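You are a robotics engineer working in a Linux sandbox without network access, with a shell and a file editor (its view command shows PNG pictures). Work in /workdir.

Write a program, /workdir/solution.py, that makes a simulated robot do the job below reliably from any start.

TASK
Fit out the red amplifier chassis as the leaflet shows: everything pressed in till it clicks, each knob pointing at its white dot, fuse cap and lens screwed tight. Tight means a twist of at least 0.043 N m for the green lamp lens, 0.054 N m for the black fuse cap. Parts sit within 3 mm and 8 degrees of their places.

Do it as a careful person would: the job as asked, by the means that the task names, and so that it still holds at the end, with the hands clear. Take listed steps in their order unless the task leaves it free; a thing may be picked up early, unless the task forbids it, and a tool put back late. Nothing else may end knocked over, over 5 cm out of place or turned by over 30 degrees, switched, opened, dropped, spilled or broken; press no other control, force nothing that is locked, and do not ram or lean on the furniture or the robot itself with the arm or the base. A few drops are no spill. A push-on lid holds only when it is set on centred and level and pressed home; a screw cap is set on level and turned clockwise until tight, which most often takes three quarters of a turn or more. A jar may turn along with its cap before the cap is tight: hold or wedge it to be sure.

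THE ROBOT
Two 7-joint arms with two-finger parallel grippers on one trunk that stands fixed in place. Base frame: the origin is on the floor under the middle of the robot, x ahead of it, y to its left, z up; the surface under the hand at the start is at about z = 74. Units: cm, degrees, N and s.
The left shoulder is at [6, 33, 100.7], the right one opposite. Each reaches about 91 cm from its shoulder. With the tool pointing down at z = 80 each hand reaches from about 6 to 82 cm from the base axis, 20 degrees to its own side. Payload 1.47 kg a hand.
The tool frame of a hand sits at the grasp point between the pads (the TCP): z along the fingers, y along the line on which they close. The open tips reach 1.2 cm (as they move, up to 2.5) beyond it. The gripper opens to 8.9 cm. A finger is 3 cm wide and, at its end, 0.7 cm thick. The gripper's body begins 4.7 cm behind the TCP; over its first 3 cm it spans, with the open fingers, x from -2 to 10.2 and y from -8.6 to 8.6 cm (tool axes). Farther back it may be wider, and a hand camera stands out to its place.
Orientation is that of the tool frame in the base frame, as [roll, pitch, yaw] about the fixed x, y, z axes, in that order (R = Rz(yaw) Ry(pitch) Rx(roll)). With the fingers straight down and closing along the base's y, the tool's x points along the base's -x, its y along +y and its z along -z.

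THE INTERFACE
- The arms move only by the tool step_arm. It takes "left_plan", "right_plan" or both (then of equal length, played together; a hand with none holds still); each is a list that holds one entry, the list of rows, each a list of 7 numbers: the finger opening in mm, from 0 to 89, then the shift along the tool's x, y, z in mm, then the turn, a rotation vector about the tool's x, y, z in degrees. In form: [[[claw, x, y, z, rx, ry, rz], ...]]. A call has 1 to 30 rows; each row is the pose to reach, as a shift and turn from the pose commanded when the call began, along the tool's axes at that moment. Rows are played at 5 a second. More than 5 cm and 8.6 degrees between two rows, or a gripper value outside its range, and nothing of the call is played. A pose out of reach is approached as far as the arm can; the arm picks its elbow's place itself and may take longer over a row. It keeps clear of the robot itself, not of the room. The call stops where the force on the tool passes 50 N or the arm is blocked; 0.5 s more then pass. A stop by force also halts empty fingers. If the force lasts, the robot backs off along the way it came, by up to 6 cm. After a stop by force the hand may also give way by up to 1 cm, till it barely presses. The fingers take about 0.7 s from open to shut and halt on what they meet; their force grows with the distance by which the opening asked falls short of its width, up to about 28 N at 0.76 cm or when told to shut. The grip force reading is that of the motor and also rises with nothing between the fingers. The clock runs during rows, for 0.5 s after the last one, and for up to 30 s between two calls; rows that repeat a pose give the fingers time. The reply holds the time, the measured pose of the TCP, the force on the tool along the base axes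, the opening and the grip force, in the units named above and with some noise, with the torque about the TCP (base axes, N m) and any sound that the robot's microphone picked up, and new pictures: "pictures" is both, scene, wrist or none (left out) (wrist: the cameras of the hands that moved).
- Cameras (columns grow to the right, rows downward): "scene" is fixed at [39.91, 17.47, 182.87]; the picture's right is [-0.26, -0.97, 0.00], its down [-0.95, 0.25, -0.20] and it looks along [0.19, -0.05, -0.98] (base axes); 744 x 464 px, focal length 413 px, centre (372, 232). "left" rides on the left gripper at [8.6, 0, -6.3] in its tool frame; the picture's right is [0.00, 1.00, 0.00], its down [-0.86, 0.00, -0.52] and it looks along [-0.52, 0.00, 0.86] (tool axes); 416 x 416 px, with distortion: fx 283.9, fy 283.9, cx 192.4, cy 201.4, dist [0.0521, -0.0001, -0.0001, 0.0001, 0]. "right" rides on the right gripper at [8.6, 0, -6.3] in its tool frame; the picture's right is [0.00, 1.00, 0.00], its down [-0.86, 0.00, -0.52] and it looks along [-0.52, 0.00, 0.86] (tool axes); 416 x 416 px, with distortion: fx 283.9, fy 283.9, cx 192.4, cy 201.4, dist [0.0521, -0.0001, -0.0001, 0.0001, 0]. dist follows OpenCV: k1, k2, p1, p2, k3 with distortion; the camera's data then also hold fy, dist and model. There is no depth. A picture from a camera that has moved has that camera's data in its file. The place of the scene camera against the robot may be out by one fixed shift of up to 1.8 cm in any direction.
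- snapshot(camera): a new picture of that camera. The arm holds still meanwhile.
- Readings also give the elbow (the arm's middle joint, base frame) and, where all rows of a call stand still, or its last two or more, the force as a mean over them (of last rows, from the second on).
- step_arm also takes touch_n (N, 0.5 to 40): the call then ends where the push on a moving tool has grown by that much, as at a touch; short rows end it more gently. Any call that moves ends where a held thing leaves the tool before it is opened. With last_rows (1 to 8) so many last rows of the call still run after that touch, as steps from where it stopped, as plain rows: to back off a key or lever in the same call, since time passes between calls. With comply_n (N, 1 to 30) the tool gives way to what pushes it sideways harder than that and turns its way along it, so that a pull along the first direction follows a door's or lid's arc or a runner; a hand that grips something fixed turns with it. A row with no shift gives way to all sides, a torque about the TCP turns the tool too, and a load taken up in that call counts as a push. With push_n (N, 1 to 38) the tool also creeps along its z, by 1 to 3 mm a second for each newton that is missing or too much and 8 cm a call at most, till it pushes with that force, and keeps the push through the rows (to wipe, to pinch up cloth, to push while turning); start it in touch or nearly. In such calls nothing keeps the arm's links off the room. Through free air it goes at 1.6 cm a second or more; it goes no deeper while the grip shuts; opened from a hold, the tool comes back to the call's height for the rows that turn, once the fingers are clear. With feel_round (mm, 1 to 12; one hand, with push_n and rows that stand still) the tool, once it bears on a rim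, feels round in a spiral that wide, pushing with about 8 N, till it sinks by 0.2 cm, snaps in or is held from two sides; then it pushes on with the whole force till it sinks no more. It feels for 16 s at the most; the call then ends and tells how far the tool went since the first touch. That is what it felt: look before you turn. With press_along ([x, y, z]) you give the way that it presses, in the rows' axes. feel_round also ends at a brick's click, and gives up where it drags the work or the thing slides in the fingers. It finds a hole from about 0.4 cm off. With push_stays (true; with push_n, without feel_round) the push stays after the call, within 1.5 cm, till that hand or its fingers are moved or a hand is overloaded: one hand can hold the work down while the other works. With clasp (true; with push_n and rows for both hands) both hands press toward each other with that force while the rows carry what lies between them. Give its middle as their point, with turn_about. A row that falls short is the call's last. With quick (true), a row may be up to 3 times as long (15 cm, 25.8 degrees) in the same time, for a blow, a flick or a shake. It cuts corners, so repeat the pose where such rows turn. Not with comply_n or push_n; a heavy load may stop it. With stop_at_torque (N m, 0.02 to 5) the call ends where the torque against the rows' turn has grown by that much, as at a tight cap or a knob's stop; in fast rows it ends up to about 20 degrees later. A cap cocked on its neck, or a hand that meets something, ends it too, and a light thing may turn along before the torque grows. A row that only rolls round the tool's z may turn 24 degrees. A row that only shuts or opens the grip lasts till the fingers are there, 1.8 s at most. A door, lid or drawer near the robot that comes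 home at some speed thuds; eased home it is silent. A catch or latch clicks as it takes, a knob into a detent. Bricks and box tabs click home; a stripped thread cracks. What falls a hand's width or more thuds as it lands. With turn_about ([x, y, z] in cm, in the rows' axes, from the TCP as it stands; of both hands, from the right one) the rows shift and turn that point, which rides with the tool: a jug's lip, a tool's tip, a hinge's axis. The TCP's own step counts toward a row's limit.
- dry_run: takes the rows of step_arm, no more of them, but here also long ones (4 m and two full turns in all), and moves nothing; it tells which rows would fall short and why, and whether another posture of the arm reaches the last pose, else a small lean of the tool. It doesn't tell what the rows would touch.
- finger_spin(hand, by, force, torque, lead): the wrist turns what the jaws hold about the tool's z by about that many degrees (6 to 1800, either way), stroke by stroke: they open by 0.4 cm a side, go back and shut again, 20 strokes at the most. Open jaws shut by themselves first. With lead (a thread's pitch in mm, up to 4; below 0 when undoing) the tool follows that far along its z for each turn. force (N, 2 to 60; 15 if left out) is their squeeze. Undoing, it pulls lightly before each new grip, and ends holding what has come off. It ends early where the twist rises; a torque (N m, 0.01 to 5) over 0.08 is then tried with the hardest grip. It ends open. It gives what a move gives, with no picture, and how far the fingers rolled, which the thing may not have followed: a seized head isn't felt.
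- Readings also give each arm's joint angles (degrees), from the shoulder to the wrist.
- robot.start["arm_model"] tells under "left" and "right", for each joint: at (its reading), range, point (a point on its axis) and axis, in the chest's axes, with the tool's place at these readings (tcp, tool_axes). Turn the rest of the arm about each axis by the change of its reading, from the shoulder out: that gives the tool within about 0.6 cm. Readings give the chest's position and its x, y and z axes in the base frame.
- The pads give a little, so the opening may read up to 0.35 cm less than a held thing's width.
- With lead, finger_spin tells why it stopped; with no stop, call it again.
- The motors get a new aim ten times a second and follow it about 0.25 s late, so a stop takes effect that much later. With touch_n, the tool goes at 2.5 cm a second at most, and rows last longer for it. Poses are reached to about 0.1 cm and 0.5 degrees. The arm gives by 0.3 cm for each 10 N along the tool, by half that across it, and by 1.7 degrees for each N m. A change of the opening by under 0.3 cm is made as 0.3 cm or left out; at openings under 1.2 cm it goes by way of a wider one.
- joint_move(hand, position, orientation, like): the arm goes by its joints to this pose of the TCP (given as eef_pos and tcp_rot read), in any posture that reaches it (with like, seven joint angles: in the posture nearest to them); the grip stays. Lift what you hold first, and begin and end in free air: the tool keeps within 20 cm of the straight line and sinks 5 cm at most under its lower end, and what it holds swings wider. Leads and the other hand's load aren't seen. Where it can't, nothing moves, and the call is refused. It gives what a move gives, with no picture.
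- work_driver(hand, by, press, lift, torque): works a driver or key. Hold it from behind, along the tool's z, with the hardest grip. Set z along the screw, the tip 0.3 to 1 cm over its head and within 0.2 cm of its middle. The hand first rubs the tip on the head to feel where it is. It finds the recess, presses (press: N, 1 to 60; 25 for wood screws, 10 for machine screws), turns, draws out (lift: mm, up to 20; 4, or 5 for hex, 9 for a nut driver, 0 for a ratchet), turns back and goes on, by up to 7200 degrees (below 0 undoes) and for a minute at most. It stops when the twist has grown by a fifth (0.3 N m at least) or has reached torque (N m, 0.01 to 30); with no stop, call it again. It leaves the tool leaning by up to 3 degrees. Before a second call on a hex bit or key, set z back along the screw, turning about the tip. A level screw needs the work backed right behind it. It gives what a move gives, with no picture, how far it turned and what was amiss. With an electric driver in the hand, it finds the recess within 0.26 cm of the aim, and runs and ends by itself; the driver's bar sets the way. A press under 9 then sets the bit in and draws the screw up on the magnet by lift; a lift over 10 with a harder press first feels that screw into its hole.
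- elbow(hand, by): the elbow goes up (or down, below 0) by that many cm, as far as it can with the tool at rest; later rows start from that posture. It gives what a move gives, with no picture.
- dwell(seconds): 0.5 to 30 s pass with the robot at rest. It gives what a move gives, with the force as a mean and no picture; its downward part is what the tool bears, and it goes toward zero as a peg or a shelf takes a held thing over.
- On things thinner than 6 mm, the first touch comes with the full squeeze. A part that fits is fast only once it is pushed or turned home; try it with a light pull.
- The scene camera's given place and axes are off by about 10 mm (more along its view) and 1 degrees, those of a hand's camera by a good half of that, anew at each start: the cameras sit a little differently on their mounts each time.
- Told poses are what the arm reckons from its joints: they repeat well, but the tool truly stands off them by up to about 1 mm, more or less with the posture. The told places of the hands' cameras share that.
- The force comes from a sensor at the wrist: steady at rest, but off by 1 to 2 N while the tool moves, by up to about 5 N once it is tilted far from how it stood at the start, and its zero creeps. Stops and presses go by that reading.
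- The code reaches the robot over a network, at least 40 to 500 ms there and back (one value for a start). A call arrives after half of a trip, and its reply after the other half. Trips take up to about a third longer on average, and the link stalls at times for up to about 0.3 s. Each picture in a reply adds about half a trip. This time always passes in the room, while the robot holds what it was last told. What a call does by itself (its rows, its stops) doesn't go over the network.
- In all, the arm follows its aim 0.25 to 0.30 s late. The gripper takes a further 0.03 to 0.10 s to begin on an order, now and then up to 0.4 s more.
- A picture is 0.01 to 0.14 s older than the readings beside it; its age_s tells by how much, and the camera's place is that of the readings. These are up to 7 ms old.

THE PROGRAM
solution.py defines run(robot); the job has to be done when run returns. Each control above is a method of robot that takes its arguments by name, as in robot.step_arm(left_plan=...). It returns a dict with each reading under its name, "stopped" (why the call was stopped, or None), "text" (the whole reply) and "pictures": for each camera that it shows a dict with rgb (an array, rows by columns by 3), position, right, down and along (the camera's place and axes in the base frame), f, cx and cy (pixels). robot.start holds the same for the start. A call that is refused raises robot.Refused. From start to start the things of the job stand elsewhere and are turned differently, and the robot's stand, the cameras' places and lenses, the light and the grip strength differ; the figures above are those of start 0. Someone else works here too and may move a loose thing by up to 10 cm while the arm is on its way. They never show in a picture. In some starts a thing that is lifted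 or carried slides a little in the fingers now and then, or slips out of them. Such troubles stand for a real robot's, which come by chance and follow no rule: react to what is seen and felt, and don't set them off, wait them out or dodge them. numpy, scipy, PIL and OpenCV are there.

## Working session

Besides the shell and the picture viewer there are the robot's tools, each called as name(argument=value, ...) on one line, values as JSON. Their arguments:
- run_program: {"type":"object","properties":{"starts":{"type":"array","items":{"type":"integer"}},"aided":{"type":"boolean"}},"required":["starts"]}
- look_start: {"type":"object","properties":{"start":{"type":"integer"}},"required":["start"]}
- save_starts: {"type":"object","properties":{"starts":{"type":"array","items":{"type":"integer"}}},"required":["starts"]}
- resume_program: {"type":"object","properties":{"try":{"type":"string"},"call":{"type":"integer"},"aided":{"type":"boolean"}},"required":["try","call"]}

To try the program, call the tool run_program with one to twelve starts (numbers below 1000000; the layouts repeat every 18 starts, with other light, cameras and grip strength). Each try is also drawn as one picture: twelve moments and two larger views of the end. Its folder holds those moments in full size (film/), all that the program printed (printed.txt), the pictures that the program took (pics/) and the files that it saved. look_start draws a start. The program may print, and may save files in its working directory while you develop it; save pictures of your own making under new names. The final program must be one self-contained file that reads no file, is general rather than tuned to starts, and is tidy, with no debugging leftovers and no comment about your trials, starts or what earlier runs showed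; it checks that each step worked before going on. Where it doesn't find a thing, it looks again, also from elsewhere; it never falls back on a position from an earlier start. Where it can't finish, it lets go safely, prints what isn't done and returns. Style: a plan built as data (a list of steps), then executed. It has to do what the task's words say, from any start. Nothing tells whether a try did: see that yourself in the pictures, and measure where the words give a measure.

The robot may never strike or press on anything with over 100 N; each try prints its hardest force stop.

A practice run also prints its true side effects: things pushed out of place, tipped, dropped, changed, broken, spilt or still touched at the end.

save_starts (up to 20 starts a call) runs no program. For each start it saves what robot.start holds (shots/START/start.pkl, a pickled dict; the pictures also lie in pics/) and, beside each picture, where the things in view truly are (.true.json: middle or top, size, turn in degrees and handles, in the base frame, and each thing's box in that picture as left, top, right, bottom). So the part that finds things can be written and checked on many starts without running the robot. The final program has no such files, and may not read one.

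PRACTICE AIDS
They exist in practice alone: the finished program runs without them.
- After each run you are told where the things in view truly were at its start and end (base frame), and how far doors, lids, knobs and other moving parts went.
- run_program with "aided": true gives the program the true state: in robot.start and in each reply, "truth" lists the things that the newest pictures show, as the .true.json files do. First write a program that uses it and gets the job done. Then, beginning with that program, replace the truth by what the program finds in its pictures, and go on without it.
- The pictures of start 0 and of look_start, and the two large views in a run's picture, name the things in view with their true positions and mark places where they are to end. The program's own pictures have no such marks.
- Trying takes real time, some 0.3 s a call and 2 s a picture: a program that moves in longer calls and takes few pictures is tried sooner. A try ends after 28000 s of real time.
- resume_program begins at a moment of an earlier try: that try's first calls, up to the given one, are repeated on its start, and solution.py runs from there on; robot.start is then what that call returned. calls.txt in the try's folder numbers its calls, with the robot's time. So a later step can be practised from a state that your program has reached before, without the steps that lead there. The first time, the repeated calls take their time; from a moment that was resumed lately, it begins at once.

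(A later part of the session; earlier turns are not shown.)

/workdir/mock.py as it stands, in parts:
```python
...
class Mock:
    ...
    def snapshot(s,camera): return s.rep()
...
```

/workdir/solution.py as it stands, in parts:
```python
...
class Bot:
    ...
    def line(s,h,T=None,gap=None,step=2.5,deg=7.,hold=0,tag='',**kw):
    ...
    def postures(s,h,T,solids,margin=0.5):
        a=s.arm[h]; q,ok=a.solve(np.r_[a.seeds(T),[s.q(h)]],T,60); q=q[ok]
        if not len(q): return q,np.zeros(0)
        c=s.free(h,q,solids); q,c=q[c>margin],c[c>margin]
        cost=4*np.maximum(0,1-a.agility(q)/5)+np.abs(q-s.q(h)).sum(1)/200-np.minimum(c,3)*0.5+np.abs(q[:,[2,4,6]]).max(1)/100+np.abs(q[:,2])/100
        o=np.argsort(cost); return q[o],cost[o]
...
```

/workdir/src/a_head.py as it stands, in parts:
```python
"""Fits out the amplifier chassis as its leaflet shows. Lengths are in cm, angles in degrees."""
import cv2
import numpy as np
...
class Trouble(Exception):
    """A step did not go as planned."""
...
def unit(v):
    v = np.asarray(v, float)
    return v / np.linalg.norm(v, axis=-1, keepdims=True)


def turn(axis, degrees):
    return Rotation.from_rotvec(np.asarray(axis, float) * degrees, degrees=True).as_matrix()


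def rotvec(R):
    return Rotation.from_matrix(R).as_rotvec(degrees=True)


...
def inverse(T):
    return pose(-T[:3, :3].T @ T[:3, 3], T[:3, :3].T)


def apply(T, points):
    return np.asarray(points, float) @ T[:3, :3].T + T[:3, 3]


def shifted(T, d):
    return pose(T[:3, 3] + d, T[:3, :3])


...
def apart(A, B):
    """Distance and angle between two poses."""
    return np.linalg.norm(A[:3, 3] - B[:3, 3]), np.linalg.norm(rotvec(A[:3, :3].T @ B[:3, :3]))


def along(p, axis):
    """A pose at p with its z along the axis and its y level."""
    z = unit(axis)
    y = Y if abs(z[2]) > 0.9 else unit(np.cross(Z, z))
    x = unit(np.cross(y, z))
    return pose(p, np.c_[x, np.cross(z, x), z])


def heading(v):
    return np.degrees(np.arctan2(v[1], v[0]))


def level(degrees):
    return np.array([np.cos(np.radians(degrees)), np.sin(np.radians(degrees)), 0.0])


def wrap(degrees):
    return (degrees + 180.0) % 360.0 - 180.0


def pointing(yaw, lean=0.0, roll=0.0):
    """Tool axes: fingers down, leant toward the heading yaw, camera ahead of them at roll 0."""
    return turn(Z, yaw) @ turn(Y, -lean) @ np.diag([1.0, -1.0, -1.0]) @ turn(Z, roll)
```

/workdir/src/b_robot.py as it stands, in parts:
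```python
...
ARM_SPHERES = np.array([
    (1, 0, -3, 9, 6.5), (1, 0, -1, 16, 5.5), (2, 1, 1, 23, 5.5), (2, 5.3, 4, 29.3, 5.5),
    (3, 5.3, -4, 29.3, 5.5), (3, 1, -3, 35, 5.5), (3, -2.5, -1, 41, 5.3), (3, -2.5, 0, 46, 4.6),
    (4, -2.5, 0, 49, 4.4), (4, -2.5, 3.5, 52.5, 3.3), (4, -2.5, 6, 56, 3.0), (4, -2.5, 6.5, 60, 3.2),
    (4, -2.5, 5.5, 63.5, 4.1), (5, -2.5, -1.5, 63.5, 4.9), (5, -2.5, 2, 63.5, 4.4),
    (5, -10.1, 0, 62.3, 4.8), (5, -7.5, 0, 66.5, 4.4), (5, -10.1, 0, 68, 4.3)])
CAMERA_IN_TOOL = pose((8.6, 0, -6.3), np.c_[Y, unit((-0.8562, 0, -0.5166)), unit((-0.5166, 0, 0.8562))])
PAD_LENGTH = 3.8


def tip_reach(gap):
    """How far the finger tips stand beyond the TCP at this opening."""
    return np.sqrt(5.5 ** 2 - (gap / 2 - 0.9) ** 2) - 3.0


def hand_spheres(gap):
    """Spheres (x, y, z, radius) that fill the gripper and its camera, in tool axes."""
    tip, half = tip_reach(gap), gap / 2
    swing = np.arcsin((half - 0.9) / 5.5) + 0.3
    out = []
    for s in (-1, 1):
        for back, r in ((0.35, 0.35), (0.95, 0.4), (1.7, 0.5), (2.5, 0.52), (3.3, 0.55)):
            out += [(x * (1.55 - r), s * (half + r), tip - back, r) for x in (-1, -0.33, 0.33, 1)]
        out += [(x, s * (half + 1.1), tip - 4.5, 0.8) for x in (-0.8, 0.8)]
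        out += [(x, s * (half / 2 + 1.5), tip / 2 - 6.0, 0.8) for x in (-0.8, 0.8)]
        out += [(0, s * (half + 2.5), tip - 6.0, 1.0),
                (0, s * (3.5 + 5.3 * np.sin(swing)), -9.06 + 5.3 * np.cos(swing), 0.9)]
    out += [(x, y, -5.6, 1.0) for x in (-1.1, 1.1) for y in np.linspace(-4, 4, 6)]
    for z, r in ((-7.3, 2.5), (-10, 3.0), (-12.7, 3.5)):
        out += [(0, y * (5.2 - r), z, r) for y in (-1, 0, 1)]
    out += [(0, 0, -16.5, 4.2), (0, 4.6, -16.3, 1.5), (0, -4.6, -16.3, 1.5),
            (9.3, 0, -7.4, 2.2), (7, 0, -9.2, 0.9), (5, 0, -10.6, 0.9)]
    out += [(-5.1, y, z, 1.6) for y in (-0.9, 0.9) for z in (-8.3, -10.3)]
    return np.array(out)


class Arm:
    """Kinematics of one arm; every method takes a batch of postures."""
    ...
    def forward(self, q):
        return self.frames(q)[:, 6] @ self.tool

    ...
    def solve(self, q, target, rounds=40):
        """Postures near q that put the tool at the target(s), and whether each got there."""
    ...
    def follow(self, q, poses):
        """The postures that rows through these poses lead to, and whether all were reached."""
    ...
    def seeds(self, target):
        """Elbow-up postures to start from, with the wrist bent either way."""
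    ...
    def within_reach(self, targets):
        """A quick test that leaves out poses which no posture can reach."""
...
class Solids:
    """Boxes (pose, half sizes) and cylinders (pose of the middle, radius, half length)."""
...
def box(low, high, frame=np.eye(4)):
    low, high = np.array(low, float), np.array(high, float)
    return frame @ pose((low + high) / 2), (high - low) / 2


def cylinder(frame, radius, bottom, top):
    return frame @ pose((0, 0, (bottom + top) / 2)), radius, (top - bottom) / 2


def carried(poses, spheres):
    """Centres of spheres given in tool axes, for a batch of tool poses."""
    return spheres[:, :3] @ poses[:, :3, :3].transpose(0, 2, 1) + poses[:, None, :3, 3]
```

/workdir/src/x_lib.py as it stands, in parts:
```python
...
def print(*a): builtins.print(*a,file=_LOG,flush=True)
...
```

View /workdir/pics/m.png

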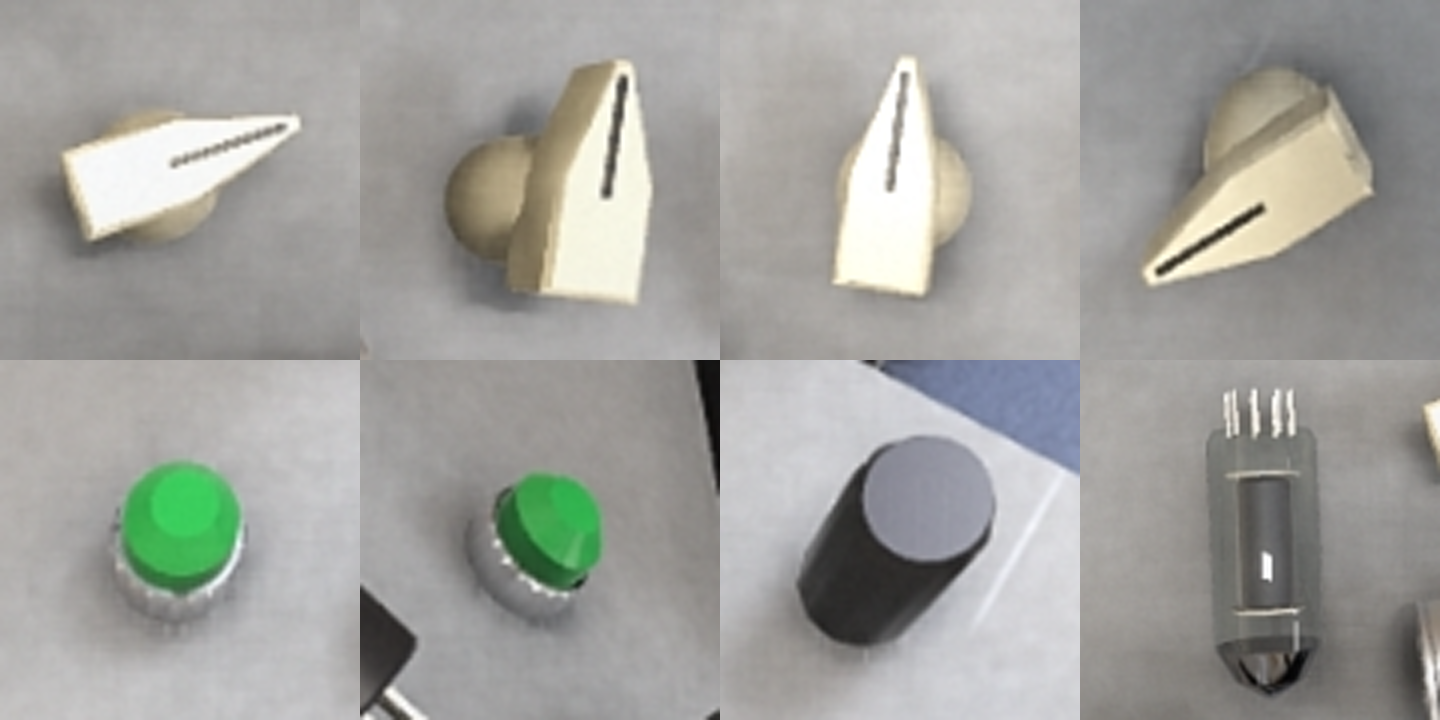

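```bash
cd /workdir; sed -i 's/^import cv2$/from dataclasses import dataclass, field\n\nimport cv2/' src/a_head.py
cat > src/c_things.py <<'E'


# ---------------------------------------------------------------- the things of the job

@dataclass(frozen=True, eq=False)
class Kind:
    """A kind of part. Its frame lies at the middle of its foot, with z up its axis."""
    name: str
    count: int
    outline: tuple          # (height, radius) from the foot to the top
    width: float            # where the pads take it
    lows: tuple             # heights for the pads' lowest corner when it stands
    middles: tuple = ()     # heights for the middle of the pads when it lies
    rest: tuple = ()        # lying: height of the foot's middle, and slope of the axis
    holes: tuple = ()       # its holes in the rack, along the bench's y
    pins: float = 0.0       # how far its foot goes into such a hole

    @property
    def length(self):
        return self.outline[-1][0]

    @property
    def spheres(self):
        """Spheres (x, y, z, radius) that fill it."""
        heights, radii = np.array(self.outline).T
        z = np.linspace(0.4, self.length - 0.4, int(self.length) + 1)
        r = np.minimum(np.interp(z, heights, radii), np.minimum(z, self.length - z))
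        body = np.c_[0 * z, 0 * z, z, r]
        return np.r_[body, [(0, 1.4, 1.5, 0.45), (0, -0.7, 1.4, 0.6)]] if self is KNOB else body


CAPACITOR = Kind("filter capacitor", 1, ((0, 0.95), (1.1, 0.95), (1.1, 1.55), (1.8, 1.55), (1.8, 1.75), (7.3, 1.75)),
                 3.5, (3.4, 4.4), (4.2, 5.2), (1.75, 0), (5.2,), 1.1)
RECTIFIER = Kind("rectifier valve", 1, ((0, 0.95), (1.1, 0.95), (1.1, 1.65), (3.3, 1.65), (3.3, 1.5), (6.3, 1.95),
                                        (9.2, 1.45), (10.0, 1.0), (10.4, 0)),
                 3.9, (4.6,), (6.3,), (1.57, 2.8), (11.8,), 1.1)
OUTPUT = Kind("output valve", 2, ((0, 0.95), (1.1, 0.95), (1.1, 1.6), (3.2, 1.6), (3.2, 1.47), (7.6, 1.47),
                                  (8.3, 1.0), (8.6, 0)),
              2.95, (3.8, 4.8), (5.2, 6.0), (1.64, -1.6), (18.4, 25.0), 1.1)
PREAMP = Kind("preamp valve", 3, ((0, 0.6), (0.75, 0.6), (0.75, 1.0), (4.8, 1.0), (5.4, 0.6), (5.7, 0)),
              2.0, (1.9, 2.8), (3.0, 3.7), (1.0, 0), (31.0, 36.5, 42.0), 0.75)
CAN = Kind("shielding can", 3, ((0, 1.35), (6.2, 1.35)), 2.7, (2.4, 3.6), (3.4, 4.4), (1.35, 0))
FUSE = Kind("fuse", 1, ((0, 0.32), (3.2, 0.32)), 0.63, (2.0,), (2.4,), (0.32, 0), (0.0,), 1.6)
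LENS = Kind("lamp lens", 1, ((0, 0.9), (0.8, 0.9), (0.8, 0.78), (1.15, 0.78), (1.6, 0.4)), 1.8, (0.2,))
CAP = Kind("fuse cap", 1, ((0, 0.9), (2.4, 0.9)), 1.8, (0.7,), (1.5,), (0.9, 0))
KNOB = Kind("knob", 5, ((0, 0.95), (0.9, 0.7), (2.0, 0.55)), 1.1, (0.9,))
KINDS = (CAPACITOR, RECTIFIER, OUTPUT, PREAMP, CAN, FUSE, LENS, CAP, KNOB)


@dataclass(eq=False)
class Part:
    kind: Kind
    frame: np.ndarray
    fitted: bool = False

    @property
    def stands(self):
        return self.frame[2, 2] > 0.8

    @property
    def middle(self):
        return apply(self.frame, (0, 0, self.kind.length / 2))

    def solids(self):
        if self.kind is KNOB:
            return Solids([box((-0.56, -1.25, 0.8), (0.56, 1.85, 2), self.frame)], [cylinder(self.frame, 0.95, 0, 0.8)])
        outline = self.kind.outline
        return Solids((), [cylinder(self.frame, max(r, s), a, b)
                           for (a, r), (b, s) in zip(outline, outline[1:]) if b > a])


def lying(kind, place, yaw):
    """The frame of a part that lies on a level top with its middle over place and its top toward yaw."""
    height, slope = kind.rest
    R = turn(Z, yaw) @ turn(Y, 90 - slope)
    return pose(np.asarray(place) - level(yaw) * kind.length / 2 + height * Z, R)


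@dataclass(frozen=True)
class Step:
    """One step of the leaflet; seat is where the part's foot ends, in the chassis's frame."""
    name: str
    kind: Kind
    seat: tuple
    travel: float           # from the first touch to the seat
    torque: float = 0.0     # N m, for what is screwed


RACK_TOP = 1.6
DECK = 5.8
VALVE_ROW, CONTROL_ROW = 0.6, -6.3
PREAMPS = (-18.0, -11.8, -5.6)
SHAFTS = (-18.5, -12.9, -7.3, -1.7, 3.9)
OCTALS = ((-16.5, 6.9), (17.5, VALVE_ROW), (9.5, VALVE_ROW), (2.0, VALVE_ROW))
LAMP, FUSE_HOLDER = (11.0, CONTROL_ROW), (17.5, CONTROL_ROW)

PLAN = [
    Step("filter capacitor", CAPACITOR, (*OCTALS[0], 6.0), 1.1),
    Step("rectifier valve", RECTIFIER, (*OCTALS[1], 6.0), 1.1),
    *[Step(f"output valve {n}", OUTPUT, (*at, 6.0), 1.1) for n, at in enumerate(OCTALS[2:], 1)],
    *[Step(f"preamp valve {n}", PREAMP, (x, VALVE_ROW, 5.95), 0.75) for n, x in enumerate(PREAMPS, 1)],
    *[Step(f"shielding can {n}", CAN, (x, VALVE_ROW, 5.95), 5.7) for n, x in enumerate(PREAMPS, 1)],
    Step("fuse", FUSE, (*FUSE_HOLDER, 6.0), 1.75),
    Step("lamp lens", LENS, (*LAMP, 6.0), 1.3, 0.043),
    Step("fuse cap", CAP, (*FUSE_HOLDER, 7.1), 2.1, 0.054),
    *[Step(f"knob {n}", KNOB, (x, CONTROL_ROW, 6.1), 1.05) for n, x in enumerate(SHAFTS, 1)],
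]

# The bench top and the rack, in the bench's frame: on the top, under the fuse's hole of the rack.
BENCH = ((-11.5, -13.5, -4), (76, 56.5, 0))
RACK = ((-1.9, -2, 0), (1.9, 44.5, RACK_TOP))


class World:
    """What is known of the workplace."""

    def __init__(self, bench, chassis):
        self.bench, self.chassis, self.parts = bench, chassis, []

    def room(self):
        boxes = [BENCH, RACK, ((-90, 57, -74), (90, 90, 150)), ((-13, -90, -74), (90, -14.5, 70)),
                 ((36, -14, 0), (76, 57, 30))]
        return Solids([box(*b, self.bench) for b in boxes] + [box((-20, -48, 60), (17, 48, 74))])

    def bare_chassis(self):
        boxes = [((-22, -10, 0), (22, 10, DECK)), ((9, 6, DECK), (18.4, 8.6, 11)), ((9.8, 4.9, DECK), (17.6, 9.7, 10.3)),
                 ((-5.8, 6, DECK), (1.2, 8.6, 9.8)), ((-5.2, 4.9, DECK), (0.6, 9.7, 9.3))]
        posts = [(at, 1.75, 7.1) for at in OCTALS] + [((x, VALVE_ROW), 1.1, 6.7) for x in PREAMPS]
        posts += [((x, CONTROL_ROW), 0.3, 7.15) for x in SHAFTS]
        posts += [(LAMP, 0.7, 6.55), (LAMP, 0.35, 7.3), (FUSE_HOLDER, 1.1, 7.1), (FUSE_HOLDER, 0.66, 7.75)]
        return Solids([box(*b, self.chassis) for b in boxes],
                      [cylinder(self.chassis @ pose((*at, 0)), r, DECK, top) for at, r, top in posts])

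    def solids(self, without=()):
        return sum((p.solids() for p in self.parts if p not in without), self.room() + self.bare_chassis())

    def seat(self, step):
        return self.chassis @ pose(step.seat)

    def loose(self, kind=None):
        return [p for p in self.parts if not p.fitted and kind in (None, p.kind)]
E
cat > src/d_hand.py <<'E'


# ---------------------------------------------------------------- moving a hand

class Hand:
    """One arm with its gripper: straight moves by rows, and swings by joints round the obstacles."""

    def __init__(self, robot, side, readings):
        self.robot, self.side, self.readings = robot, side, readings
        self.arm = Arm(robot.start, side)
        self.opening = min(self.read("finger_gap"), 8.9)
        self.load = np.zeros((0, 4))
        self.other = None
        self.random = np.random.default_rng(0)

    def read(self, name):
        return np.array(self.readings[f"{self.side}_{name}"], float)

    @property
    def pose(self):
        return pose(self.read("eef_pos"), Rotation.from_euler("xyz", self.read("tcp_rot"), degrees=True).as_matrix())

    @property
    def joints(self):
        return self.read("joint angles")

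    @property
    def clicked(self):
        heard = self.readings["text"].partition("heard:")[2]
        return "snap" in heard or "click" in heard

    def call(self, control, **arguments):
        self.readings.update(getattr(self.robot, control)(**arguments))
        return not self.readings["stopped"]

    def play(self, shifts, turns, **options):
        """One call of rows, given in cm and degrees along the tool's axes; False where it was stopped."""
        rows = np.c_[np.full(len(shifts), 10.0 * self.opening), 10 * np.array(shifts), turns]
        return self.call("step_arm", **{f"{self.side}_plan": [rows.tolist()]}, **options)

    def move(self, target, step=2.0, **options):
        """Goes straight to the target; False where it was stopped on the way."""
        for _ in range(6):
            change = inverse(self.pose) @ target
            shift, spin = change[:3, 3], rotvec(change[:3, :3])
            rows = int(max(np.linalg.norm(shift) / step, np.linalg.norm(spin) / 6)) + 1
            share = np.arange(1, min(rows, 30) + 1)[:, None] / rows
            if not self.play(share * shift, share * spin, **options):
                return False
            if rows <= 30:
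                break
        return True

    def shift(self, by, step=2.0, **options):
        return self.move(shifted(self.pose, by), step, **options)

    def grip(self, opening):
        """Drives the fingers toward this opening and tells where they halt."""
        self.opening = float(np.clip(opening, 0, 8.9))
        self.play(np.zeros((4, 3)), np.zeros((4, 3)))
        return float(self.read("finger_gap"))

    def feel_in(self, force, radius):
        """Presses straight down, feeling round for the hole."""
        self.play(np.zeros((3, 3)), np.zeros((3, 3)), push_n=force, feel_round=10 * radius,
                  press_along=(-self.pose[2, :3]).tolist())

    def clearance(self, q, solids, gap=None, load=None):
        """The least gap between the arm, the hand or its load and anything else, for a batch of postures."""
        links, tools = self.arm.spheres(q)
        hand = hand_spheres(self.read("finger_gap") if gap is None else gap)
        spheres = np.r_[hand, self.load if load is None else load]
        radii = ARM_SPHERES[:, 4]
        room = np.minimum(solids.clearance(links, radii) - 0.7, solids.clearance(carried(tools, spheres), spheres[:, 3]))
        front = np.concatenate([links[:, -4:], carried(tools, hand[-24:])], 1)
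        front_radii = np.r_[radii[-4:], hand[-24:, 3]]
        column = np.broadcast_to(self.arm.shoulder - np.outer((0, 9, 18), Z), (len(links), 3, 3))
        own = sphere_gaps(front, front_radii, np.concatenate([links[:, :7], column], 1), np.r_[radii[:7], 8, 7, 7])
        far_links, far_tool = self.other.arm.spheres(self.other.joints)
        far = np.concatenate([far_links, carried(far_tool, hand[-24:])], 1)
        other = sphere_gaps(np.concatenate([links, front], 1), np.r_[radii, front_radii], far, np.r_[radii, hand[-24:, 3]])
        return np.minimum(room, np.minimum(own - 1, other - 5))

    def posture(self, poses, solids, gap=None, margin=0.0):
        """The best posture at the first pose from which rows lead through the others, or None."""
        arm, now = self.arm, self.joints
        q, reached = arm.solve(np.r_[arm.seeds(poses[0]), [now]], poses[0], 50)
        q = q[reached]
        if not len(q):
            return None
        way, fine = arm.follow(q, poses)
        flat = way.reshape(-1, 7)
        agility = arm.agility(flat).reshape(len(q), -1).min(1)
        clear = self.clearance(flat, Solids(), gap, np.zeros((0, 4)))
        clear = np.minimum(clear, solids.clearance(arm.spheres(flat)[0], ARM_SPHERES[:, 4]) - 1.0)
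        clear = clear.reshape(len(q), -1).min(1)
        fine &= (agility > (2.5 if len(poses) > 1 else 1.0)) & (clear > margin)
        cost = (4 * np.maximum(0, 1 - agility / 5) - 0.5 * np.minimum(clear, 2) + np.abs(q - now).sum(1) / 200
                + np.abs(q[:, [2, 4, 6]]).max(1) / 100 + np.abs(q[:, 2]) / 100)
        return q[np.argmin(np.where(fine, cost, np.inf))] if fine.any() else None

    def route(self, goal, solids):
        """Postures between which the joints may run evenly to the goal: two trees grown toward each other."""
        start = self.joints
        ends = self.clearance(np.array([start, goal]), solids)

        def free(a, b):
            q = np.linspace(a, b, int(np.abs(a - b).max() / 1.5) + 2)
            need = [end - 0.15 + np.abs(q - at).max(1) / 10 for end, at in zip(ends, (start, goal))]
            return (self.clearance(q, solids) >= np.minimum(np.minimum(*need), 1.8)).all()

        if free(start, goal):
            return [goal]
        trees = [[(start, None)], [(goal, None)]]
        low = np.maximum(np.minimum(start, goal) - 40, self.arm.low)
        high = np.minimum(np.maximum(start, goal) + 40, self.arm.high)
        for n in range(1500):
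            aim = self.random.uniform(low, high)
            near = min(trees[n % 2], key=lambda node: np.linalg.norm(node[0] - aim))
            new = near[0] + (aim - near[0]) * min(1, self.random.uniform(5, 25) / np.abs(aim - near[0]).max())
            if not free(near[0], new):
                continue
            trees[n % 2].append((new, near))
            meet = min(trees[1 - n % 2], key=lambda node: np.linalg.norm(node[0] - new))
            if free(new, meet[0]):
                halves = []
                for node in ((new, near), meet)[::1 - 2 * (n % 2)]:
                    halves.append([])
                    while node:
                        halves[-1].append(node[0])
                        node = node[1]
                way, out = halves[0][::-1] + halves[1], []
                while len(way) > 1:
                    way = way[next(k for k in range(len(way) - 1, 0, -1) if k == 1 or free(way[0], way[k])):]
                    out.append(way[0])
                return out
        raise Trouble("no free way for the arm")

    def swing(self, goal, solids):
        for q in self.route(goal, solids):
            self.run_joints(q)

    def run_joints(self, goal, splits=0):
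        """One leg of a route, in pieces that keep the tool near a straight line."""
        start = self.joints
        tools = self.arm.forward(np.linspace(start, goal, 9))
        track = tools[:, :3, 3]
        bow = np.linalg.norm(track - np.linspace(track[0], track[-1], 9), axis=1).max()
        sag = min(track[0, 2], track[-1, 2]) - track[:, 2].min()
        if splits > 4 or (bow < 8 and sag < 2 and np.abs(goal - start).max() < 100):
            try:
                arrived = self.call("joint_move", hand=self.side, position=track[-1].tolist(), like=goal.tolist(),
                                    orientation=Rotation.from_matrix(tools[-1, :3, :3]).as_euler("xyz", True).tolist())
            except self.robot.Refused:
                arrived = self.move(tools[-1]) if splits > 3 else None
            if arrived:
                return
            if arrived is not None:
                raise Trouble("the arm was stopped on its way")
        self.run_joints((start + goal) / 2, splits + 1)
        self.run_joints(goal, splits + 1)

    def go(self, poses, solids):
        """Swings to the first of these poses that it can take; False if there is none."""
        spheres = np.r_[hand_spheres(self.read("finger_gap")), self.load]
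        poses = np.array(poses)
        fine = self.arm.within_reach(poses) & (solids.clearance(carried(poses, spheres), spheres[:, 3]) > 1.5)
        for T in poses[fine]:
            q = self.posture([T], solids)
            if q is not None:
                self.swing(q, solids)
                return True
        return False
E
cat >> src/b_robot.py <<'E'


def sphere_gaps(a, a_radii, b, b_radii):
    """The least gap between two batches of sphere sets."""
    return (np.linalg.norm(a[:, :, None] - b[:, None], axis=3) - a_radii[:, None] - b_radii).min((1, 2))
E
cat > src/e_plan.py <<'E'


# ---------------------------------------------------------------- planning grasps

@dataclass(eq=False)
class Grasp:
    tool: np.ndarray        # in the part's frame
    lean: float             # between the fingers and the part's axis
    cost: float


@dataclass
class Visit:
    """The tool comes straight down from the posture q, by rise, to the pose tool."""
    frame: np.ndarray       # of the part
    tool: np.ndarray
    rise: float
    gap: float              # of the open fingers
    q: np.ndarray


def upright_grasps(kind):
    """Grasps of a standing part; the fingers lean toward its x, or along a knob's blade."""
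    out = []
    for n, low in enumerate(kind.lows):
        for lean in (0, 8, 15, 22, 30, 40, 50, 60):
            axes = pointing(0, lean)
            corner = np.array([np.interp(lean, (0, 15, 45, 90), (-1.5, -1.0, 0, 1.0)), 0, low])
            centre = corner + 1.5 * axes[:, 0] - tip_reach(kind.width) * axes[:, 2]
            for roll in (0, 180):
                for yaw in (90, -90) if kind is KNOB else (0,):
                    tool = pose(R=turn(Z, yaw)) @ pose(centre, pointing(0, lean, roll))
                    out.append(Grasp(tool, lean, (lean / 40) ** 2 + 0.5 * n + roll / 400))
    return out


def lying_grasps(kind):
    """Grasps of a lying part, whose x points down: the pads' corners end just over the bench."""
    out = []
    height, slope = kind.rest
    along_axis = np.outer(np.linspace(-6, 6, 241), Z)
    for n, middle in enumerate(kind.middles):
        depth = height + middle * np.sin(np.radians(slope)) - min(0.25, kind.width / 4)
        for lean in (30, 38, 45, 52, 58, 64, 72, 90, 105, 120, 135):
            axes = pointing(0, lean)
            centre = depth * X - 1.5 * np.sign(axes[0, 0]) * axes[:, 0] - tip_reach(kind.width) * axes[:, 2]
            x, _, z = ((along_axis - centre) @ axes).T
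            on_pad = (np.abs(x) < 1.5) & (np.abs(z - tip_reach(kind.width) + PAD_LENGTH / 2) < PAD_LENGTH / 2)
            centre[2] += middle - along_axis[on_pad, 2].mean()
            out += [Grasp(pose(centre, pointing(0, lean, roll)), lean, abs(lean - 45) / 40 + 0.5 * n) for roll in (0, 180)]
    return out


class Planner:
    def __init__(self, hand, world):
        self.hand, self.world = hand, world

    def outward(self, place):
        return heading(place - self.hand.arm.shoulder)

    def turned(self, kind, frame):
        """The frames that stand for the same pose of a part."""
        if kind is KNOB:
            return [frame]
        z = frame[:3, 2]
        if abs(z[2]) > 0.8:
            return [along(frame[:3, 3], z) @ pose(R=turn(Z, self.outward(frame[:3, 3]) + a)) for a in range(0, 360, 15)]
        x = unit(z * z[2] - Z)
        return [pose(frame[:3, 3], np.c_[x, np.cross(z, x), z])]

    def options(self, kind, grasp, frames, rise, solids, picking):
        """Of these frames, the ones where the hand has room: (cost, frame, opening), best first."""
        frames = np.array(frames)
        tools = frames @ grasp.tool
        cost = np.where(self.hand.arm.within_reach(tools), 0.0, np.inf)
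        gaps = np.zeros(len(tools))
        widest = max(kind.width, 2 * max(r for z, r in kind.outline if z > min(kind.lows)))
        live = np.flatnonzero(np.isfinite(cost))
        for play, price in ((1.5, 0.0), (0.8, 0.6)) if picking else ((1.0, 0.0),):
            if not len(live):
                break
            clear = np.full(len(live), np.inf)
            for gap, lift in [(kind.width, 0.0)] + [(widest + play, h) for h in np.r_[0, 0.7, 1.5:rise:1.5, rise]]:
                spheres = hand_spheres(gap)
                gaps_now = solids.clearance(carried(tools[live], spheres) + lift * Z, spheres[:, 3])
                body = solids.clearance(carried(tools[live], spheres[BODY:]) + lift * Z, spheres[BODY:, 3])
                clear = np.minimum(clear, np.minimum(gaps_now + 0.3, body))
                if (clear < 0.35).all():
                    break
            fine = clear > 0.35
            gaps[live[fine]] = widest + play
            cost[live[fine]] += price
            live = live[~fine]
        cost[live] = np.inf
        out = level(self.outward(frames[0, :3, 3]))
        cost += 0.5 * (1 - tools[:, :3, 0] @ out) + 1.5 * (np.hypot(*tools[:, :2, 2].T) - tools[:, :3, 2] @ out)
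        return [(cost[k], frames[k], gaps[k]) for k in np.argsort(cost) if np.isfinite(cost[k])]

    def visit(self, grasp, options, rise, solids):
        for _, frame, gap in options[:8]:
            tool = frame @ grasp.tool
            poses = [shifted(tool, h * Z) for h in np.linspace(rise, -0.4, int(rise / 2) + 2)]
            q = self.hand.posture(poses, solids, gap)
            if q is not None:
                return Visit(frame, tool, rise, gap, q)
        return None

    def grasps(self, part):
        """The grasps that keep the gripper's body off the part."""
        own = Part(part.kind, np.eye(4)).solids()
        body = hand_spheres(part.kind.width)[BODY:]
        grasps = upright_grasps(part.kind) if part.stands else lying_grasps(part.kind)
        clear = own.clearance(carried(np.array([g.tool for g in grasps]), body), body[:, 3])
        return [g for g, c in zip(grasps, clear) if c > 0.1]

    def transfer(self, part, targets, rise, without=()):
        """A grasp, the pick and the putting down that bring the part to one of the target frames, or None."""
        solids = self.world.solids((part, *without))
        lift = 6.0 if part.stands else 5.0
        ranked = []
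        for grasp in self.grasps(part):
            picks = self.options(part.kind, grasp, self.turned(part.kind, part.frame), lift, solids, True)
            puts = picks and self.options(part.kind, grasp, targets, rise, solids, False)
            if puts:
                ranked.append((grasp.cost + picks[0][0] + puts[0][0], grasp, picks, puts))
        for _, grasp, picks, puts in sorted(ranked, key=lambda r: r[0]):
            pick = self.visit(grasp, picks, lift, solids)
            put = pick and self.visit(grasp, puts, rise, solids)
            if put:
                return grasp, pick, put
        return None
E
python - <<'E'
s=open('/workdir/src/b_robot.py').read()
old=s[s.index("    out = []\n    for s in (-1, 1):"):s.index("    out += [(x, y, -5.6")]
new='''    out = [(x * (1.55 - r), s * (half + r), tip - back, r) for s in (-1, 1) for x in (-1, -0.33, 0.33, 1)
           for back, r in ((0.35, 0.35), (0.95, 0.4), (1.7, 0.5), (2.5, 0.52), (3.3, 0.55))]
    for s in (-1, 1):
        out += [(x, s * (half + 1.1), tip - 4.5, 0.8) for x in (-0.8, 0.8)]
        out += [(x, s * (half / 2 + 1.5), tip / 2 - 6.0, 0.8) for x in (-0.8, 0.8)]
        out += [(0, s * (half + 2.5), tip - 6.0, 1.0),
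                (0, s * (3.5 + 5.3 * np.sin(swing)), -9.06 + 5.3 * np.cos(swing), 0.9)]
'''
s=s.replace(old,new).replace("PAD_LENGTH = 3.8\n","PAD_LENGTH = 3.8\nBODY = 40               # the hand's spheres from this one on lie behind the pads\n")
open('/workdir/src/b_robot.py','w').write(s)
E
cat > src/x_log.py <<'E'

import pickle, builtins, time, json
_LOG=open('log.txt','w'); PICS=[]
def log(*a): builtins.print(*a,file=_LOG,flush=True)
np.set_printoptions(precision=2,suppress=True,linewidth=170)
def note(h,tag):
    st=h.readings; s=h.side
    extra=[l for l in st['text'].split('\n') if not l.startswith(('left_','right_','chest','clock','left joints allow','right joints allow','stop'))]
    log(' ',tag,'t',st['clock'],st[s+'_eef_pos'],'F',st[s+'_wrist_force'],'T',st[s+'_ft_torque'],'gap',st[s+'_finger_gap'],st[s+'_grasp_force'],(st['stopped'] or '').partition('): ')[2][:60],extra or '')
NAMES={'capacitor':CAPACITOR,'rectifier':RECTIFIER,'output':OUTPUT,'preamp':PREAMP,'shielding':CAN,'cartridge':FUSE,'lens':LENS,'fuse cap':CAP,'knob':KNOB}
def truepart(x):
    k=[v for n,v in NAMES.items() if n in x['name']]
    if not k: return None
    k=k[0]; T=pose(x['centre'],turn(Z,x['yaw'])@turn(X,x['tilt']))@pose((0,-0.3*(k is KNOB),-k.length/2)); p=Part(k,T)
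    if k.rest and abs(T[2,2])<0.1 and x['centre'][2]<76.2: p.frame=lying(k,x['centre'][:2]+[74],heading(T[:3,2]))
    return p
def snap(h,tag='',cam=None):
    cam=cam or h.side; r=h.robot.snapshot(camera=cam)
    PICS.append(dict(cam=cam,tag=tag,pic=r['pictures'][cam],truth=r.get('truth'),pose=h.pose,q=h.joints,gap=float(h.read('finger_gap'))))
    return r.get('truth')
def dump(): pickle.dump(PICS,open('log.pkl','wb'))
E
cat > src/e6.py <<'E'
def setup(robot):
    rd=dict(robot.start); h=Hand(robot,'left',rd); o=Hand(robot,'right',rd); h.other,o.other=o,h
    t=robot.start['truth']; f=[x for x in t if 'cartridge' in x['name']][0]; c=[x for x in t if 'chassis' in x['name']][0]
    W=World(pose(f['centre'][:2]+[74]),pose(c['centre'][:2]+[74],turn(Z,c['yaw'])))
    update(W,t); o.go([pose((25,-25,108),pointing(30,0,0))],W.solids())
    for at in ((0,-6,0),(-3,20,0),(-3,45,0)): view(h,W,apply(W.bench,at),28); update(W,snap(h,'survey'))
    return h,W,Planner(h,W)
def view(h,W,p,d):
    out=heading(p-h.arm.shoulder); c=[]
    for lean in (0,15,30):
        for r in (0,30,-30,60,-60,90,-90):
            C=pose((0,0,0),pointing(out,lean,r+90)); C[:3,3]=p-d*C[:3,2]; c.append(C@inverse(CAMERA_IN_TOOL))
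    return h.go(c,W.solids())
def update(W,t):
    new=[p for p in map(truepart,t) if p]
    for k in KINDS:
        n=[p for p in new if p.kind is k]; old=[p for p in W.parts if p.kind is k]
        for p in sorted(n,key=lambda p:min([np.linalg.norm(p.middle-o.middle) for o in old],default=0)):
            o=min(old,key=lambda o:np.linalg.norm(p.middle-o.middle),default=None)
            if o is not None and (np.linalg.norm(p.middle-o.middle)<1 or sum(q.kind is k for q in W.parts)>=k.count): o.frame=p.frame; old.remove(o)
            else: W.parts.append(p)
def take(h,W,part,g,v):
    h.grip(v.gap); h.swing(v.q,W.solids()); old=part.frame.copy(); update(W,snap(h,'pre'))
    if apart(old,part.frame)[0]>0.3 or np.abs(old[:3,2]-part.frame[:3,2]).max()>0.1: log('  MOVED',old[:3,3],part.frame[:3,3]); return False
    h.move(shifted(v.tool,Z*2.5)); h.move(v.tool,0.4,touch_n=6); note(h,f'down {v.tool[2,3]:.2f}')
    h.grip(part.kind.width-1); note(h,'grip'); h.shift(Z*2,0.7); h.shift(Z*(v.rise-2)); snap(h,'held')
    W.parts.remove(part); s=part.kind.spheres; h.load=np.c_[apply(inverse(g.tool),s[:,:3]),s[:,3]]; return True
def drop(h,W,part,v):
    h.grip(v.gap); h.load=np.zeros((0,4)); h.shift(Z*2,1); h.move(shifted(v.tool,Z*v.rise)); part.frame=v.frame; W.parts.append(part); update(W,snap(h,'done'))
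    log('  RESULT foot',apply(inverse(W.chassis),part.frame[:3,3]),'z',part.frame[:3,2],'yaw',wrap(heading(part.frame[:3,0])-heading(W.chassis[:3,0])).round())
def spot(P,W,part):
    k=part.kind; fr=[]
    for x in np.arange(-8,25,1.5):
        for y in np.arange(-8,52,1.5):
            p=apply(W.bench,(x,y,0)); o=P.outward(p)
            fr+=[(pose(p,turn(Z,o+a-90)) if part.stands else lying(k,p,o+180+a)) for a in (0,-20,20)]
    fr=np.array(fr); s=k.spheres; S=W.solids([part]); S.boxes=S.boxes[1:]
    c=S.clearance(carried(fr,s),s[:,3]); d=np.linalg.norm(fr[:,:2,3]-h_sh[:2],axis=1); ok=(c>1.2)&(d<68)
    return list(fr[ok][np.argsort(-c[ok]+np.abs(d[ok]-58)/10)][:40])
h_sh=np.array([6,33,100.])
def bring(h,W,P,step,idx=None):
    for n in range(5):
        parts=W.loose(step.kind); r=None
        for part in parts:
            r=P.transfer(part,P.turned(step.kind,W.seat(step)),step.travel+3)
            if r: break
        if r:
            g,a,b=r; log('==',step.name,part.middle,'stands',part.stands,'lean',g.lean,'x',b.tool[:3,0],'z',b.tool[:3,2])
            if take(h,W,part,g,a): h.swing(b.q,W.solids()); part.fitted=True; return part,g,b
            continue
        for part in parts:
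            r=P.transfer(part,spot(P,W,part),4)
            if r: break
        if not r: raise Trouble('no plan')
        g,a,b=r; log('== relay',step.name,part.middle,'lean',g.lean,'to',b.frame[:3,3])
        if take(h,W,part,g,a):
            h.swing(b.q,W.solids()); h.move(shifted(b.tool,Z*0.8)); h.move(shifted(b.tool,-Z*0.3),0.2,touch_n=3); note(h,f'lay {b.tool[2,3]:.2f}'); drop(h,W,part,b); log('   aimed',b.frame[:3,3],b.frame[:3,2],'got',part.frame[:3,3])
    raise Trouble('tries')
def foot(h,W,g): return apply(inverse(W.chassis),(h.pose@inverse(g.tool))[:3,3])
def run(robot):
  try:
    h,W,P=setup(robot)
    for step in [PLAN[i] for i in (4,5,7,8,10,11,12,13,14)]:
      try:
        part,g,b=bring(h,W,P,step); h.move(shifted(b.tool,Z*(step.travel+0.5))); snap(h,'over')
        h.move(shifted(b.tool,-Z*1),0.2,touch_n=3); note(h,f'touch {foot(h,W,g)}')
        h.feel_in(8 if step.torque else 30,0.4); note(h,f'feel {foot(h,W,g)}')
        if not step.torque and not h.clicked: h.feel_in(30,0.4); note(h,f'feel {foot(h,W,g)}')
        if step.torque and g.lean==0:
            for n in range(3): h.call('finger_spin',hand='left',by=360,force=15,torque=0.07,lead=1.0); note(h,f'spin {foot(h,W,g)}'); log(h.readings['stopped'])
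        drop(h,W,part,b)
      except Trouble as e: log('TROUBLE',step.name,e)
  finally: dump()
E
cat > mk.sh <<'E'
cd /workdir; cat src/a_head.py src/b_robot.py src/c_things.py src/d_hand.py src/e_plan.py src/x_log.py $(for f in "$@"; do echo src/$f.py; done) > solution.py
E
sh mk.sh e6; time python mock.py 14; grep -E "==|TROU" /tmp/mock/log.txt
```

```text
mock ok 241
== preamp valve 1 [41.7 26.2 75. ] stands False lean 58 x [-0.53 -0.01 -0.85] z [ 0.85  0.02 -0.53]
== relay preamp valve 2 [40.8 33.2 75. ] lean 72 to [ 46.44 -10.59  75.  ]
== relay preamp valve 2 [40.8 33.2 75. ] lean 72 to [ 46.44 -10.59  75.  ]
== relay preamp valve 2 [40.8 33.2 75. ] lean 72 to [ 46.44 -10.59  75.  ]
== relay preamp valve 2 [40.8 33.2 75. ] lean 72 to [ 46.44 -10.59  75.  ]
== relay preamp valve 2 [40.8 33.2 75. ] lean 72 to [ 46.44 -10.59  75.  ]
TROUBLE preamp valve 2 tries
== shielding can 1 [55.8  40.6  75.35] stands False lean 45 x [-0.71 -0.02 -0.71] z [ 0.71  0.02 -0.71]
== shielding can 2 [48.7  36.   75.35] stands False lean 45 x [ 0.71 -0.05  0.71] z [ 0.71 -0.05 -0.71]
== fuse [52.5 -8.  75.6] stands True lean 0 x [ 0.87 -0.49  0.  ] z [ 0.  0. -1.]
TROUBLE lamp lens no plan
TROUBLE fuse cap no plan
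== knob 1 [43.54 20.55 75.  ] stands True lean 0 x [1.   0.02 0.  ] z [ 0.  0. -1.]
== knob 2 [43.5  15.04 75.  ] stands True lean 0 x [1.   0.02 0.  ] z [ 0.  0. -1.]
real	0m19.691s
user	0m19.624s
sys	0m0.176s
```

run_program(starts=[14], aided=true)

```text
start 14: the program ran to its end; ended at 340 s after 143 calls; force stops 1, the hardest at 50 N; side effects: none; picture: runs/014_start14/film.png
truly, at the start (base frame, cm): red amplifier chassis middle [71.9, 16.7, 79.5], turned -89.0 degrees; white cartridge fuse middle [52.5, -8.0, 75.6], turned -90.0 degrees; small preamp valve middle [41.7, 26.2, 75.0], turned 58.0 degrees; silver shielding can middle [55.8, 40.6, 75.3], turned -81.0 degrees; small preamp valve middle [40.8, 33.2, 75.0], turned -149.0 degrees; silver shielding can middle [48.7, 36.0, 75.3], turned -111.0 degrees; small preamp valve middle [41.4, 44.6, 75.0], turned 116.0 degrees; silver shielding can middle [42.1, 38.9, 75.3], turned 146.0 degrees; black-based output valve middle [52.5, 17.0, 78.8], turned -90.0 degrees; black-based output valve middle [52.5, 10.4, 78.8], turned -90.0 degrees; tan-based rectifier valve middle [52.5, 3.8, 79.7], turned -90.0 degrees; blue filter capacitor middle [65.6, -14.6, 75.7], turned -155.0 degrees; cream pointer knob middle [43.8, 20.7, 75.0], turned -59.0 degrees; cream pointer knob middle [43.8, 15.0, 75.0], turned -98.0 degrees; cream pointer knob middle [44.7, 10.9, 75.0], turned -83.0 degrees; cream pointer knob middle [45.4, 4.9, 75.0], turned 175.0 degrees
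truly, at the end (base frame, cm): red amplifier chassis middle [71.9, 16.7, 79.5], turned -89.0 degrees; small preamp valve middle [41.2, 26.2, 75.0], turned -32.0 degrees; silver shielding can middle [59.4, 41.1, 75.4], turned 9.0 degrees; small preamp valve middle [40.8, 33.2, 75.0], turned -149.0 degrees; silver shielding can middle [47.8, 36.2, 75.4], turned 160.0 degrees; small preamp valve middle [41.4, 44.6, 75.0], turned 116.0 degrees; silver shielding can middle [42.1, 38.9, 75.3], turned 146.0 degrees; black-based output valve middle [52.5, 17.0, 78.8], turned -90.0 degrees; black-based output valve middle [52.5, 10.4, 78.8], turned -90.0 degrees; tan-based rectifier valve middle [52.5, 3.8, 79.7], turned -90.0 degrees; blue filter capacitor middle [65.6, -14.6, 75.7], turned -155.0 degrees; cream pointer knob middle [65.5, 35.1, 81.1], turned -90.0 degrees; cream pointer knob middle [65.6, 29.4, 81.1], turned -107.0 degrees; cream pointer knob middle [44.7, 10.9, 75.0], turned -83.0 degrees; cream pointer knob middle [45.4, 4.9, 75.0], turned 175.0 degrees; cream pointer knob middle [45.4, -7.9, 75.0], turned -7.0 degrees
```

```bash
cd /workdir; d=$(ls -d runs/* | tail -1); cut -c1-290 $d/log.txt
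```

```text
== preamp valve 1 [41.7 26.2 75. ] stands False lean 58 x [-0.53 -0.01 -0.85] z [ 0.85  0.02 -0.53]
  down 77.16 t 31.7 [42.28, 25.82, 78.65] F [-0.6, 0.4, -0.4] T [-0.03, -0.04, 0.0] gap 3.56 0.1 the force on the tool changed by as much as was asked; the c 
  grip t 33.7 [42.23, 25.85, 78.71] F [-0.4, 0.5, -0.3] T [-0.05, -0.04, 0.02] gap 0.92 0.1  
  touch [-16.96   0.7    8.21] t 46.9 [70.11, 33.64, 85.62] F [0.8, 2.8, 0.5] T [-0.23, 0.12, -0.35] gap 0.92 0.0 the arm was blocked (forearm on something outside); the comm ['the left forearm leant on something, up to 58 N', 'hardest press of base, trunk or arm so far: 58 N']
  feel [-17.35   2.05   5.56] t 56.2 [71.02, 33.77, 82.63] F [0.6, 2.7, 2.4] T [-0.18, 0.06, -0.4] gap 0.97 1.4 it sank and bears again, or is held from two sides; the comm ['the left tool went since the first touch: [0.75, 0.06, -0.75]', 'hardest press of base, trunk or arm so far: 58 N']
  feel [-16.83   1.96   5.86] t 69.1 [70.88, 33.36, 82.89] F [0.5, 3.0, 0.0] T [-0.19, 0.03, -0.42] gap 0.92 0.0 the arm was blocked (forearm on something outside); the comm ['the left tool went since the first touch: [-0.14, -0.4, 0.26]', 'the left forearm leant on something, up to 51 N',
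  RESULT foot [-12.42 -28.98   1.  ] z [-0.53 -0.85  0.  ] yaw -33.0
== relay preamp valve 2 [40.8 33.2 75. ] lean 72 to [ 46.29 -16.71  75.  ]
TROUBLE preamp valve 2 the arm was stopped on its way
== shielding can 1 [55.8  40.6  75.35] stands False lean 45 x [-0.71 -0.02 -0.71] z [ 0.71  0.02 -0.71]
  down 77.07 t 96.0 [54.85, 40.34, 79.43] F [0.3, 1.6, 1.5] T [-0.21, 0.11, -0.18] gap 4.23 0.0 the force on the tool changed by as much as was asked; the c ['hardest press of base, trunk or arm so far: 58 N']
  grip t 98.4 [54.88, 40.35, 79.5] F [0.1, 2.5, 3.3] T [-0.18, 0.11, -0.17] gap 1.68 0.6  ['hardest press of base, trunk or arm so far: 58 N']
  touch [-17.96   0.59   5.02] t 121.4 [70.46, 34.63, 83.14] F [0.1, 1.7, 0.9] T [-0.21, 0.1, -0.2] gap 1.68 0.5  ['hardest press of base, trunk or arm so far: 58 N']
  feel [-17.99   0.18   4.79] t 135.2 [70.02, 34.7, 82.9] F [0.1, 1.7, 0.6] T [-0.17, 0.07, -0.18] gap 1.68 0.1 the force on the tool passed its limit at 50 N (the readings ['the left tool went since the first touch: [-0.45, 0.1, -0.15]', 'the left forearm leant on something, up to 36 N', 
  feel [-17.81   0.39   4.85] t 138.4 [70.17, 34.5, 82.93] F [-0.9, 3.2, 1.7] T [-0.13, 0.08, -0.14] gap 1.73 0.4 the arm was blocked (forearm on something outside); the comm ['the left tool went since the first touch: [0.06, -0.06, 0.09]', 'the left forearm leant on something, up to 56 N'
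  RESULT foot [-18.     0.6    5.95] z [0. 0. 1.] yaw 90.0
== shielding can 2 [48.7  36.   75.35] stands False lean 45 x [ 0.71 -0.05  0.71] z [ 0.71 -0.05 -0.71]
  down 77.07 t 159.6 [47.72, 36.44, 79.39] F [-0.3, 0.9, 0.9] T [-0.08, 0.03, -0.09] gap 4.21 0.2 the force on the tool changed by as much as was asked; the c ['hardest press of base, trunk or arm so far: 58 N']
  grip t 161.8 [47.66, 36.46, 79.45] F [-0.7, 1.3, 3.0] T [-0.1, 0.04, -0.1] gap 1.68 0.3  ['hardest press of base, trunk or arm so far: 58 N']
  touch [-11.73   0.56   5.04] t 183.2 [70.53, 28.54, 83.15] F [0.5, 1.1, 0.2] T [-0.17, 0.12, -0.16] gap 1.68 0.1 the force on the tool changed by as much as was asked; the c ['hardest press of base, trunk or arm so far: 58 N']
  feel [-10.88  -0.39   4.72] t 198.0 [69.53, 27.79, 82.8] F [4.3, 1.0, 7.8] T [-0.12, -0.07, -0.2] gap 1.68 0.0  ['the left tool went since the first touch: [-0.95, -0.71, -0.18]', 'hardest press of base, trunk or arm so far: 58 N']
  feel [-10.14  -0.57   4.7 ] t 215.2 [69.38, 26.98, 82.79] F [-0.6, 0.5, 9.0] T [-0.19, 0.12, -0.16] gap 1.68 0.0  ['the left tool went since the first touch: [-0.15, -0.83, -0.01]', 'hardest press of base, trunk or arm so far: 58 N']
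  RESULT foot [-11.8    0.6    5.95] z [0. 0. 1.] yaw 85.0
== fuse [52.5 -8.  75.6] stands True lean 0 x [ 0.87 -0.49  0.  ] z [ 0.  0. -1.]
  down 78.47 t 233.4 [52.5, -7.97, 78.4] F [0.2, -0.2, 0.2] T [0.03, 0.03, 0.0] gap 2.07 0.1  ['hardest press of base, trunk or arm so far: 58 N']
  grip t 235.4 [52.51, -7.97, 78.41] F [0.0, -0.3, 0.6] T [0.05, -0.02, 0.0] gap 0.64 27.4  ['hardest press of base, trunk or arm so far: 58 N']
  touch [17.43 -6.3   5.96] t 247.0 [65.91, -0.84, 84.43] F [0.0, -0.2, 0.6] T [0.04, -0.02, 0.0] gap 0.64 26.9 the force on the tool changed by as much as was asked; the c ['hardest press of base, trunk or arm so far: 58 N']
  feel [17.43 -6.31  5.97] t 258.1 [65.72, -0.91, 84.43] F [-1.0, 0.6, 2.6] T [0.0, 0.08, 0.0] gap 0.6 26.7 it sank and bears again, or is held from two sides; the comm ['the left tool went since the first touch: [-0.18, -0.06, 0.02]', 'hardest press of base, trunk or arm so far: 58 N']
  feel [17.37 -6.36  5.97] t 265.8 [65.55, -0.74, 84.43] F [0.2, 0.3, 1.9] T [-0.04, 0.0, -0.01] gap 0.6 27.6 it sank and bears again, or is held from two sides; the comm ['the left tool went since the first touch: [-0.17, 0.17, 0.0]', 'hardest press of base, trunk or arm so far: 58 N']
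  RESULT foot [17.49 -6.31  5.8 ] z [0. 0. 1.] yaw 16.0
TROUBLE lamp lens no plan
TROUBLE fuse cap no plan
== knob 1 [43.54 20.55 75.  ] stands True lean 0 x [1.   0.02 0.  ] z [ 0.  0. -1.]
  down 77.39 t 284.9 [43.54, 20.54, 77.45] F [0.0, -0.1, 0.2] T [0.01, -0.01, 0.0] gap 2.6 0.2  ['hardest press of base, trunk or arm so far: 58 N']
  grip t 286.8 [43.54, 20.54, 77.46] F [0.0, 0.0, 0.6] T [-0.01, 0.0, 0.0] gap 1.89 28.0  ['hardest press of base, trunk or arm so far: 58 N']
  touch [-18.52  -6.36   7.  ] t 296.6 [65.22, 35.1, 84.39] F [-0.2, 0.0, 0.4] T [0.0, -0.02, 0.0] gap 1.89 27.7 the force on the tool changed by as much as was asked; the c ['hardest press of base, trunk or arm so far: 58 N']
  feel [-18.53  -6.41   6.07] t 299.5 [65.15, 35.13, 83.46] F [-1.1, 0.3, 1.7] T [-0.04, -0.02, 0.02] gap 1.89 28.3 it sank and bears again, or is held from two sides; the comm ['the left tool went since the first touch: [-0.11, 0.02, -0.87]', 'heard: snap', 'hardest press of base, trunk o
  RESULT foot [-18.51  -6.38   6.1 ] z [0. 0. 1.] yaw -1.0
== knob 2 [43.5  15.04 75.  ] stands True lean 0 x [1.   0.02 0.  ] z [ 0.  0. -1.]
  down 77.39 t 317.2 [43.52, 15.08, 77.44] F [0.0, 0.1, 0.1] T [-0.01, 0.0, 0.0] gap 2.6 0.1  ['hardest press of base, trunk or arm so far: 58 N']
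  grip t 319.3 [43.54, 15.08, 77.45] F [-0.1, 0.0, 0.3] T [0.0, 0.0, 0.0] gap 1.89 27.8  ['hardest press of base, trunk or arm so far: 58 N']
  touch [-12.81  -6.3    7.11] t 331.2 [65.38, 29.42, 84.5] F [-0.1, -0.3, -0.3] T [0.05, -0.01, -0.01] gap 1.89 27.9 the force on the tool changed by as much as was asked; the c ['hardest press of base, trunk or arm so far: 58 N']
  feel [-12.93  -6.38   6.11] t 334.6 [65.3, 29.53, 83.5] F [-2.0, -0.1, 2.3] T [-0.05, 0.06, -0.05] gap 1.89 27.7 it sank and bears again, or is held from two sides; the comm ['the left tool went since the first touch: [-0.07, 0.04, -0.9]', 'heard: snap', 'hardest press of base, trunk or 
  RESULT foot [-12.9   -6.36   6.1 ] z [0. 0. 1.] yaw -18.0
```

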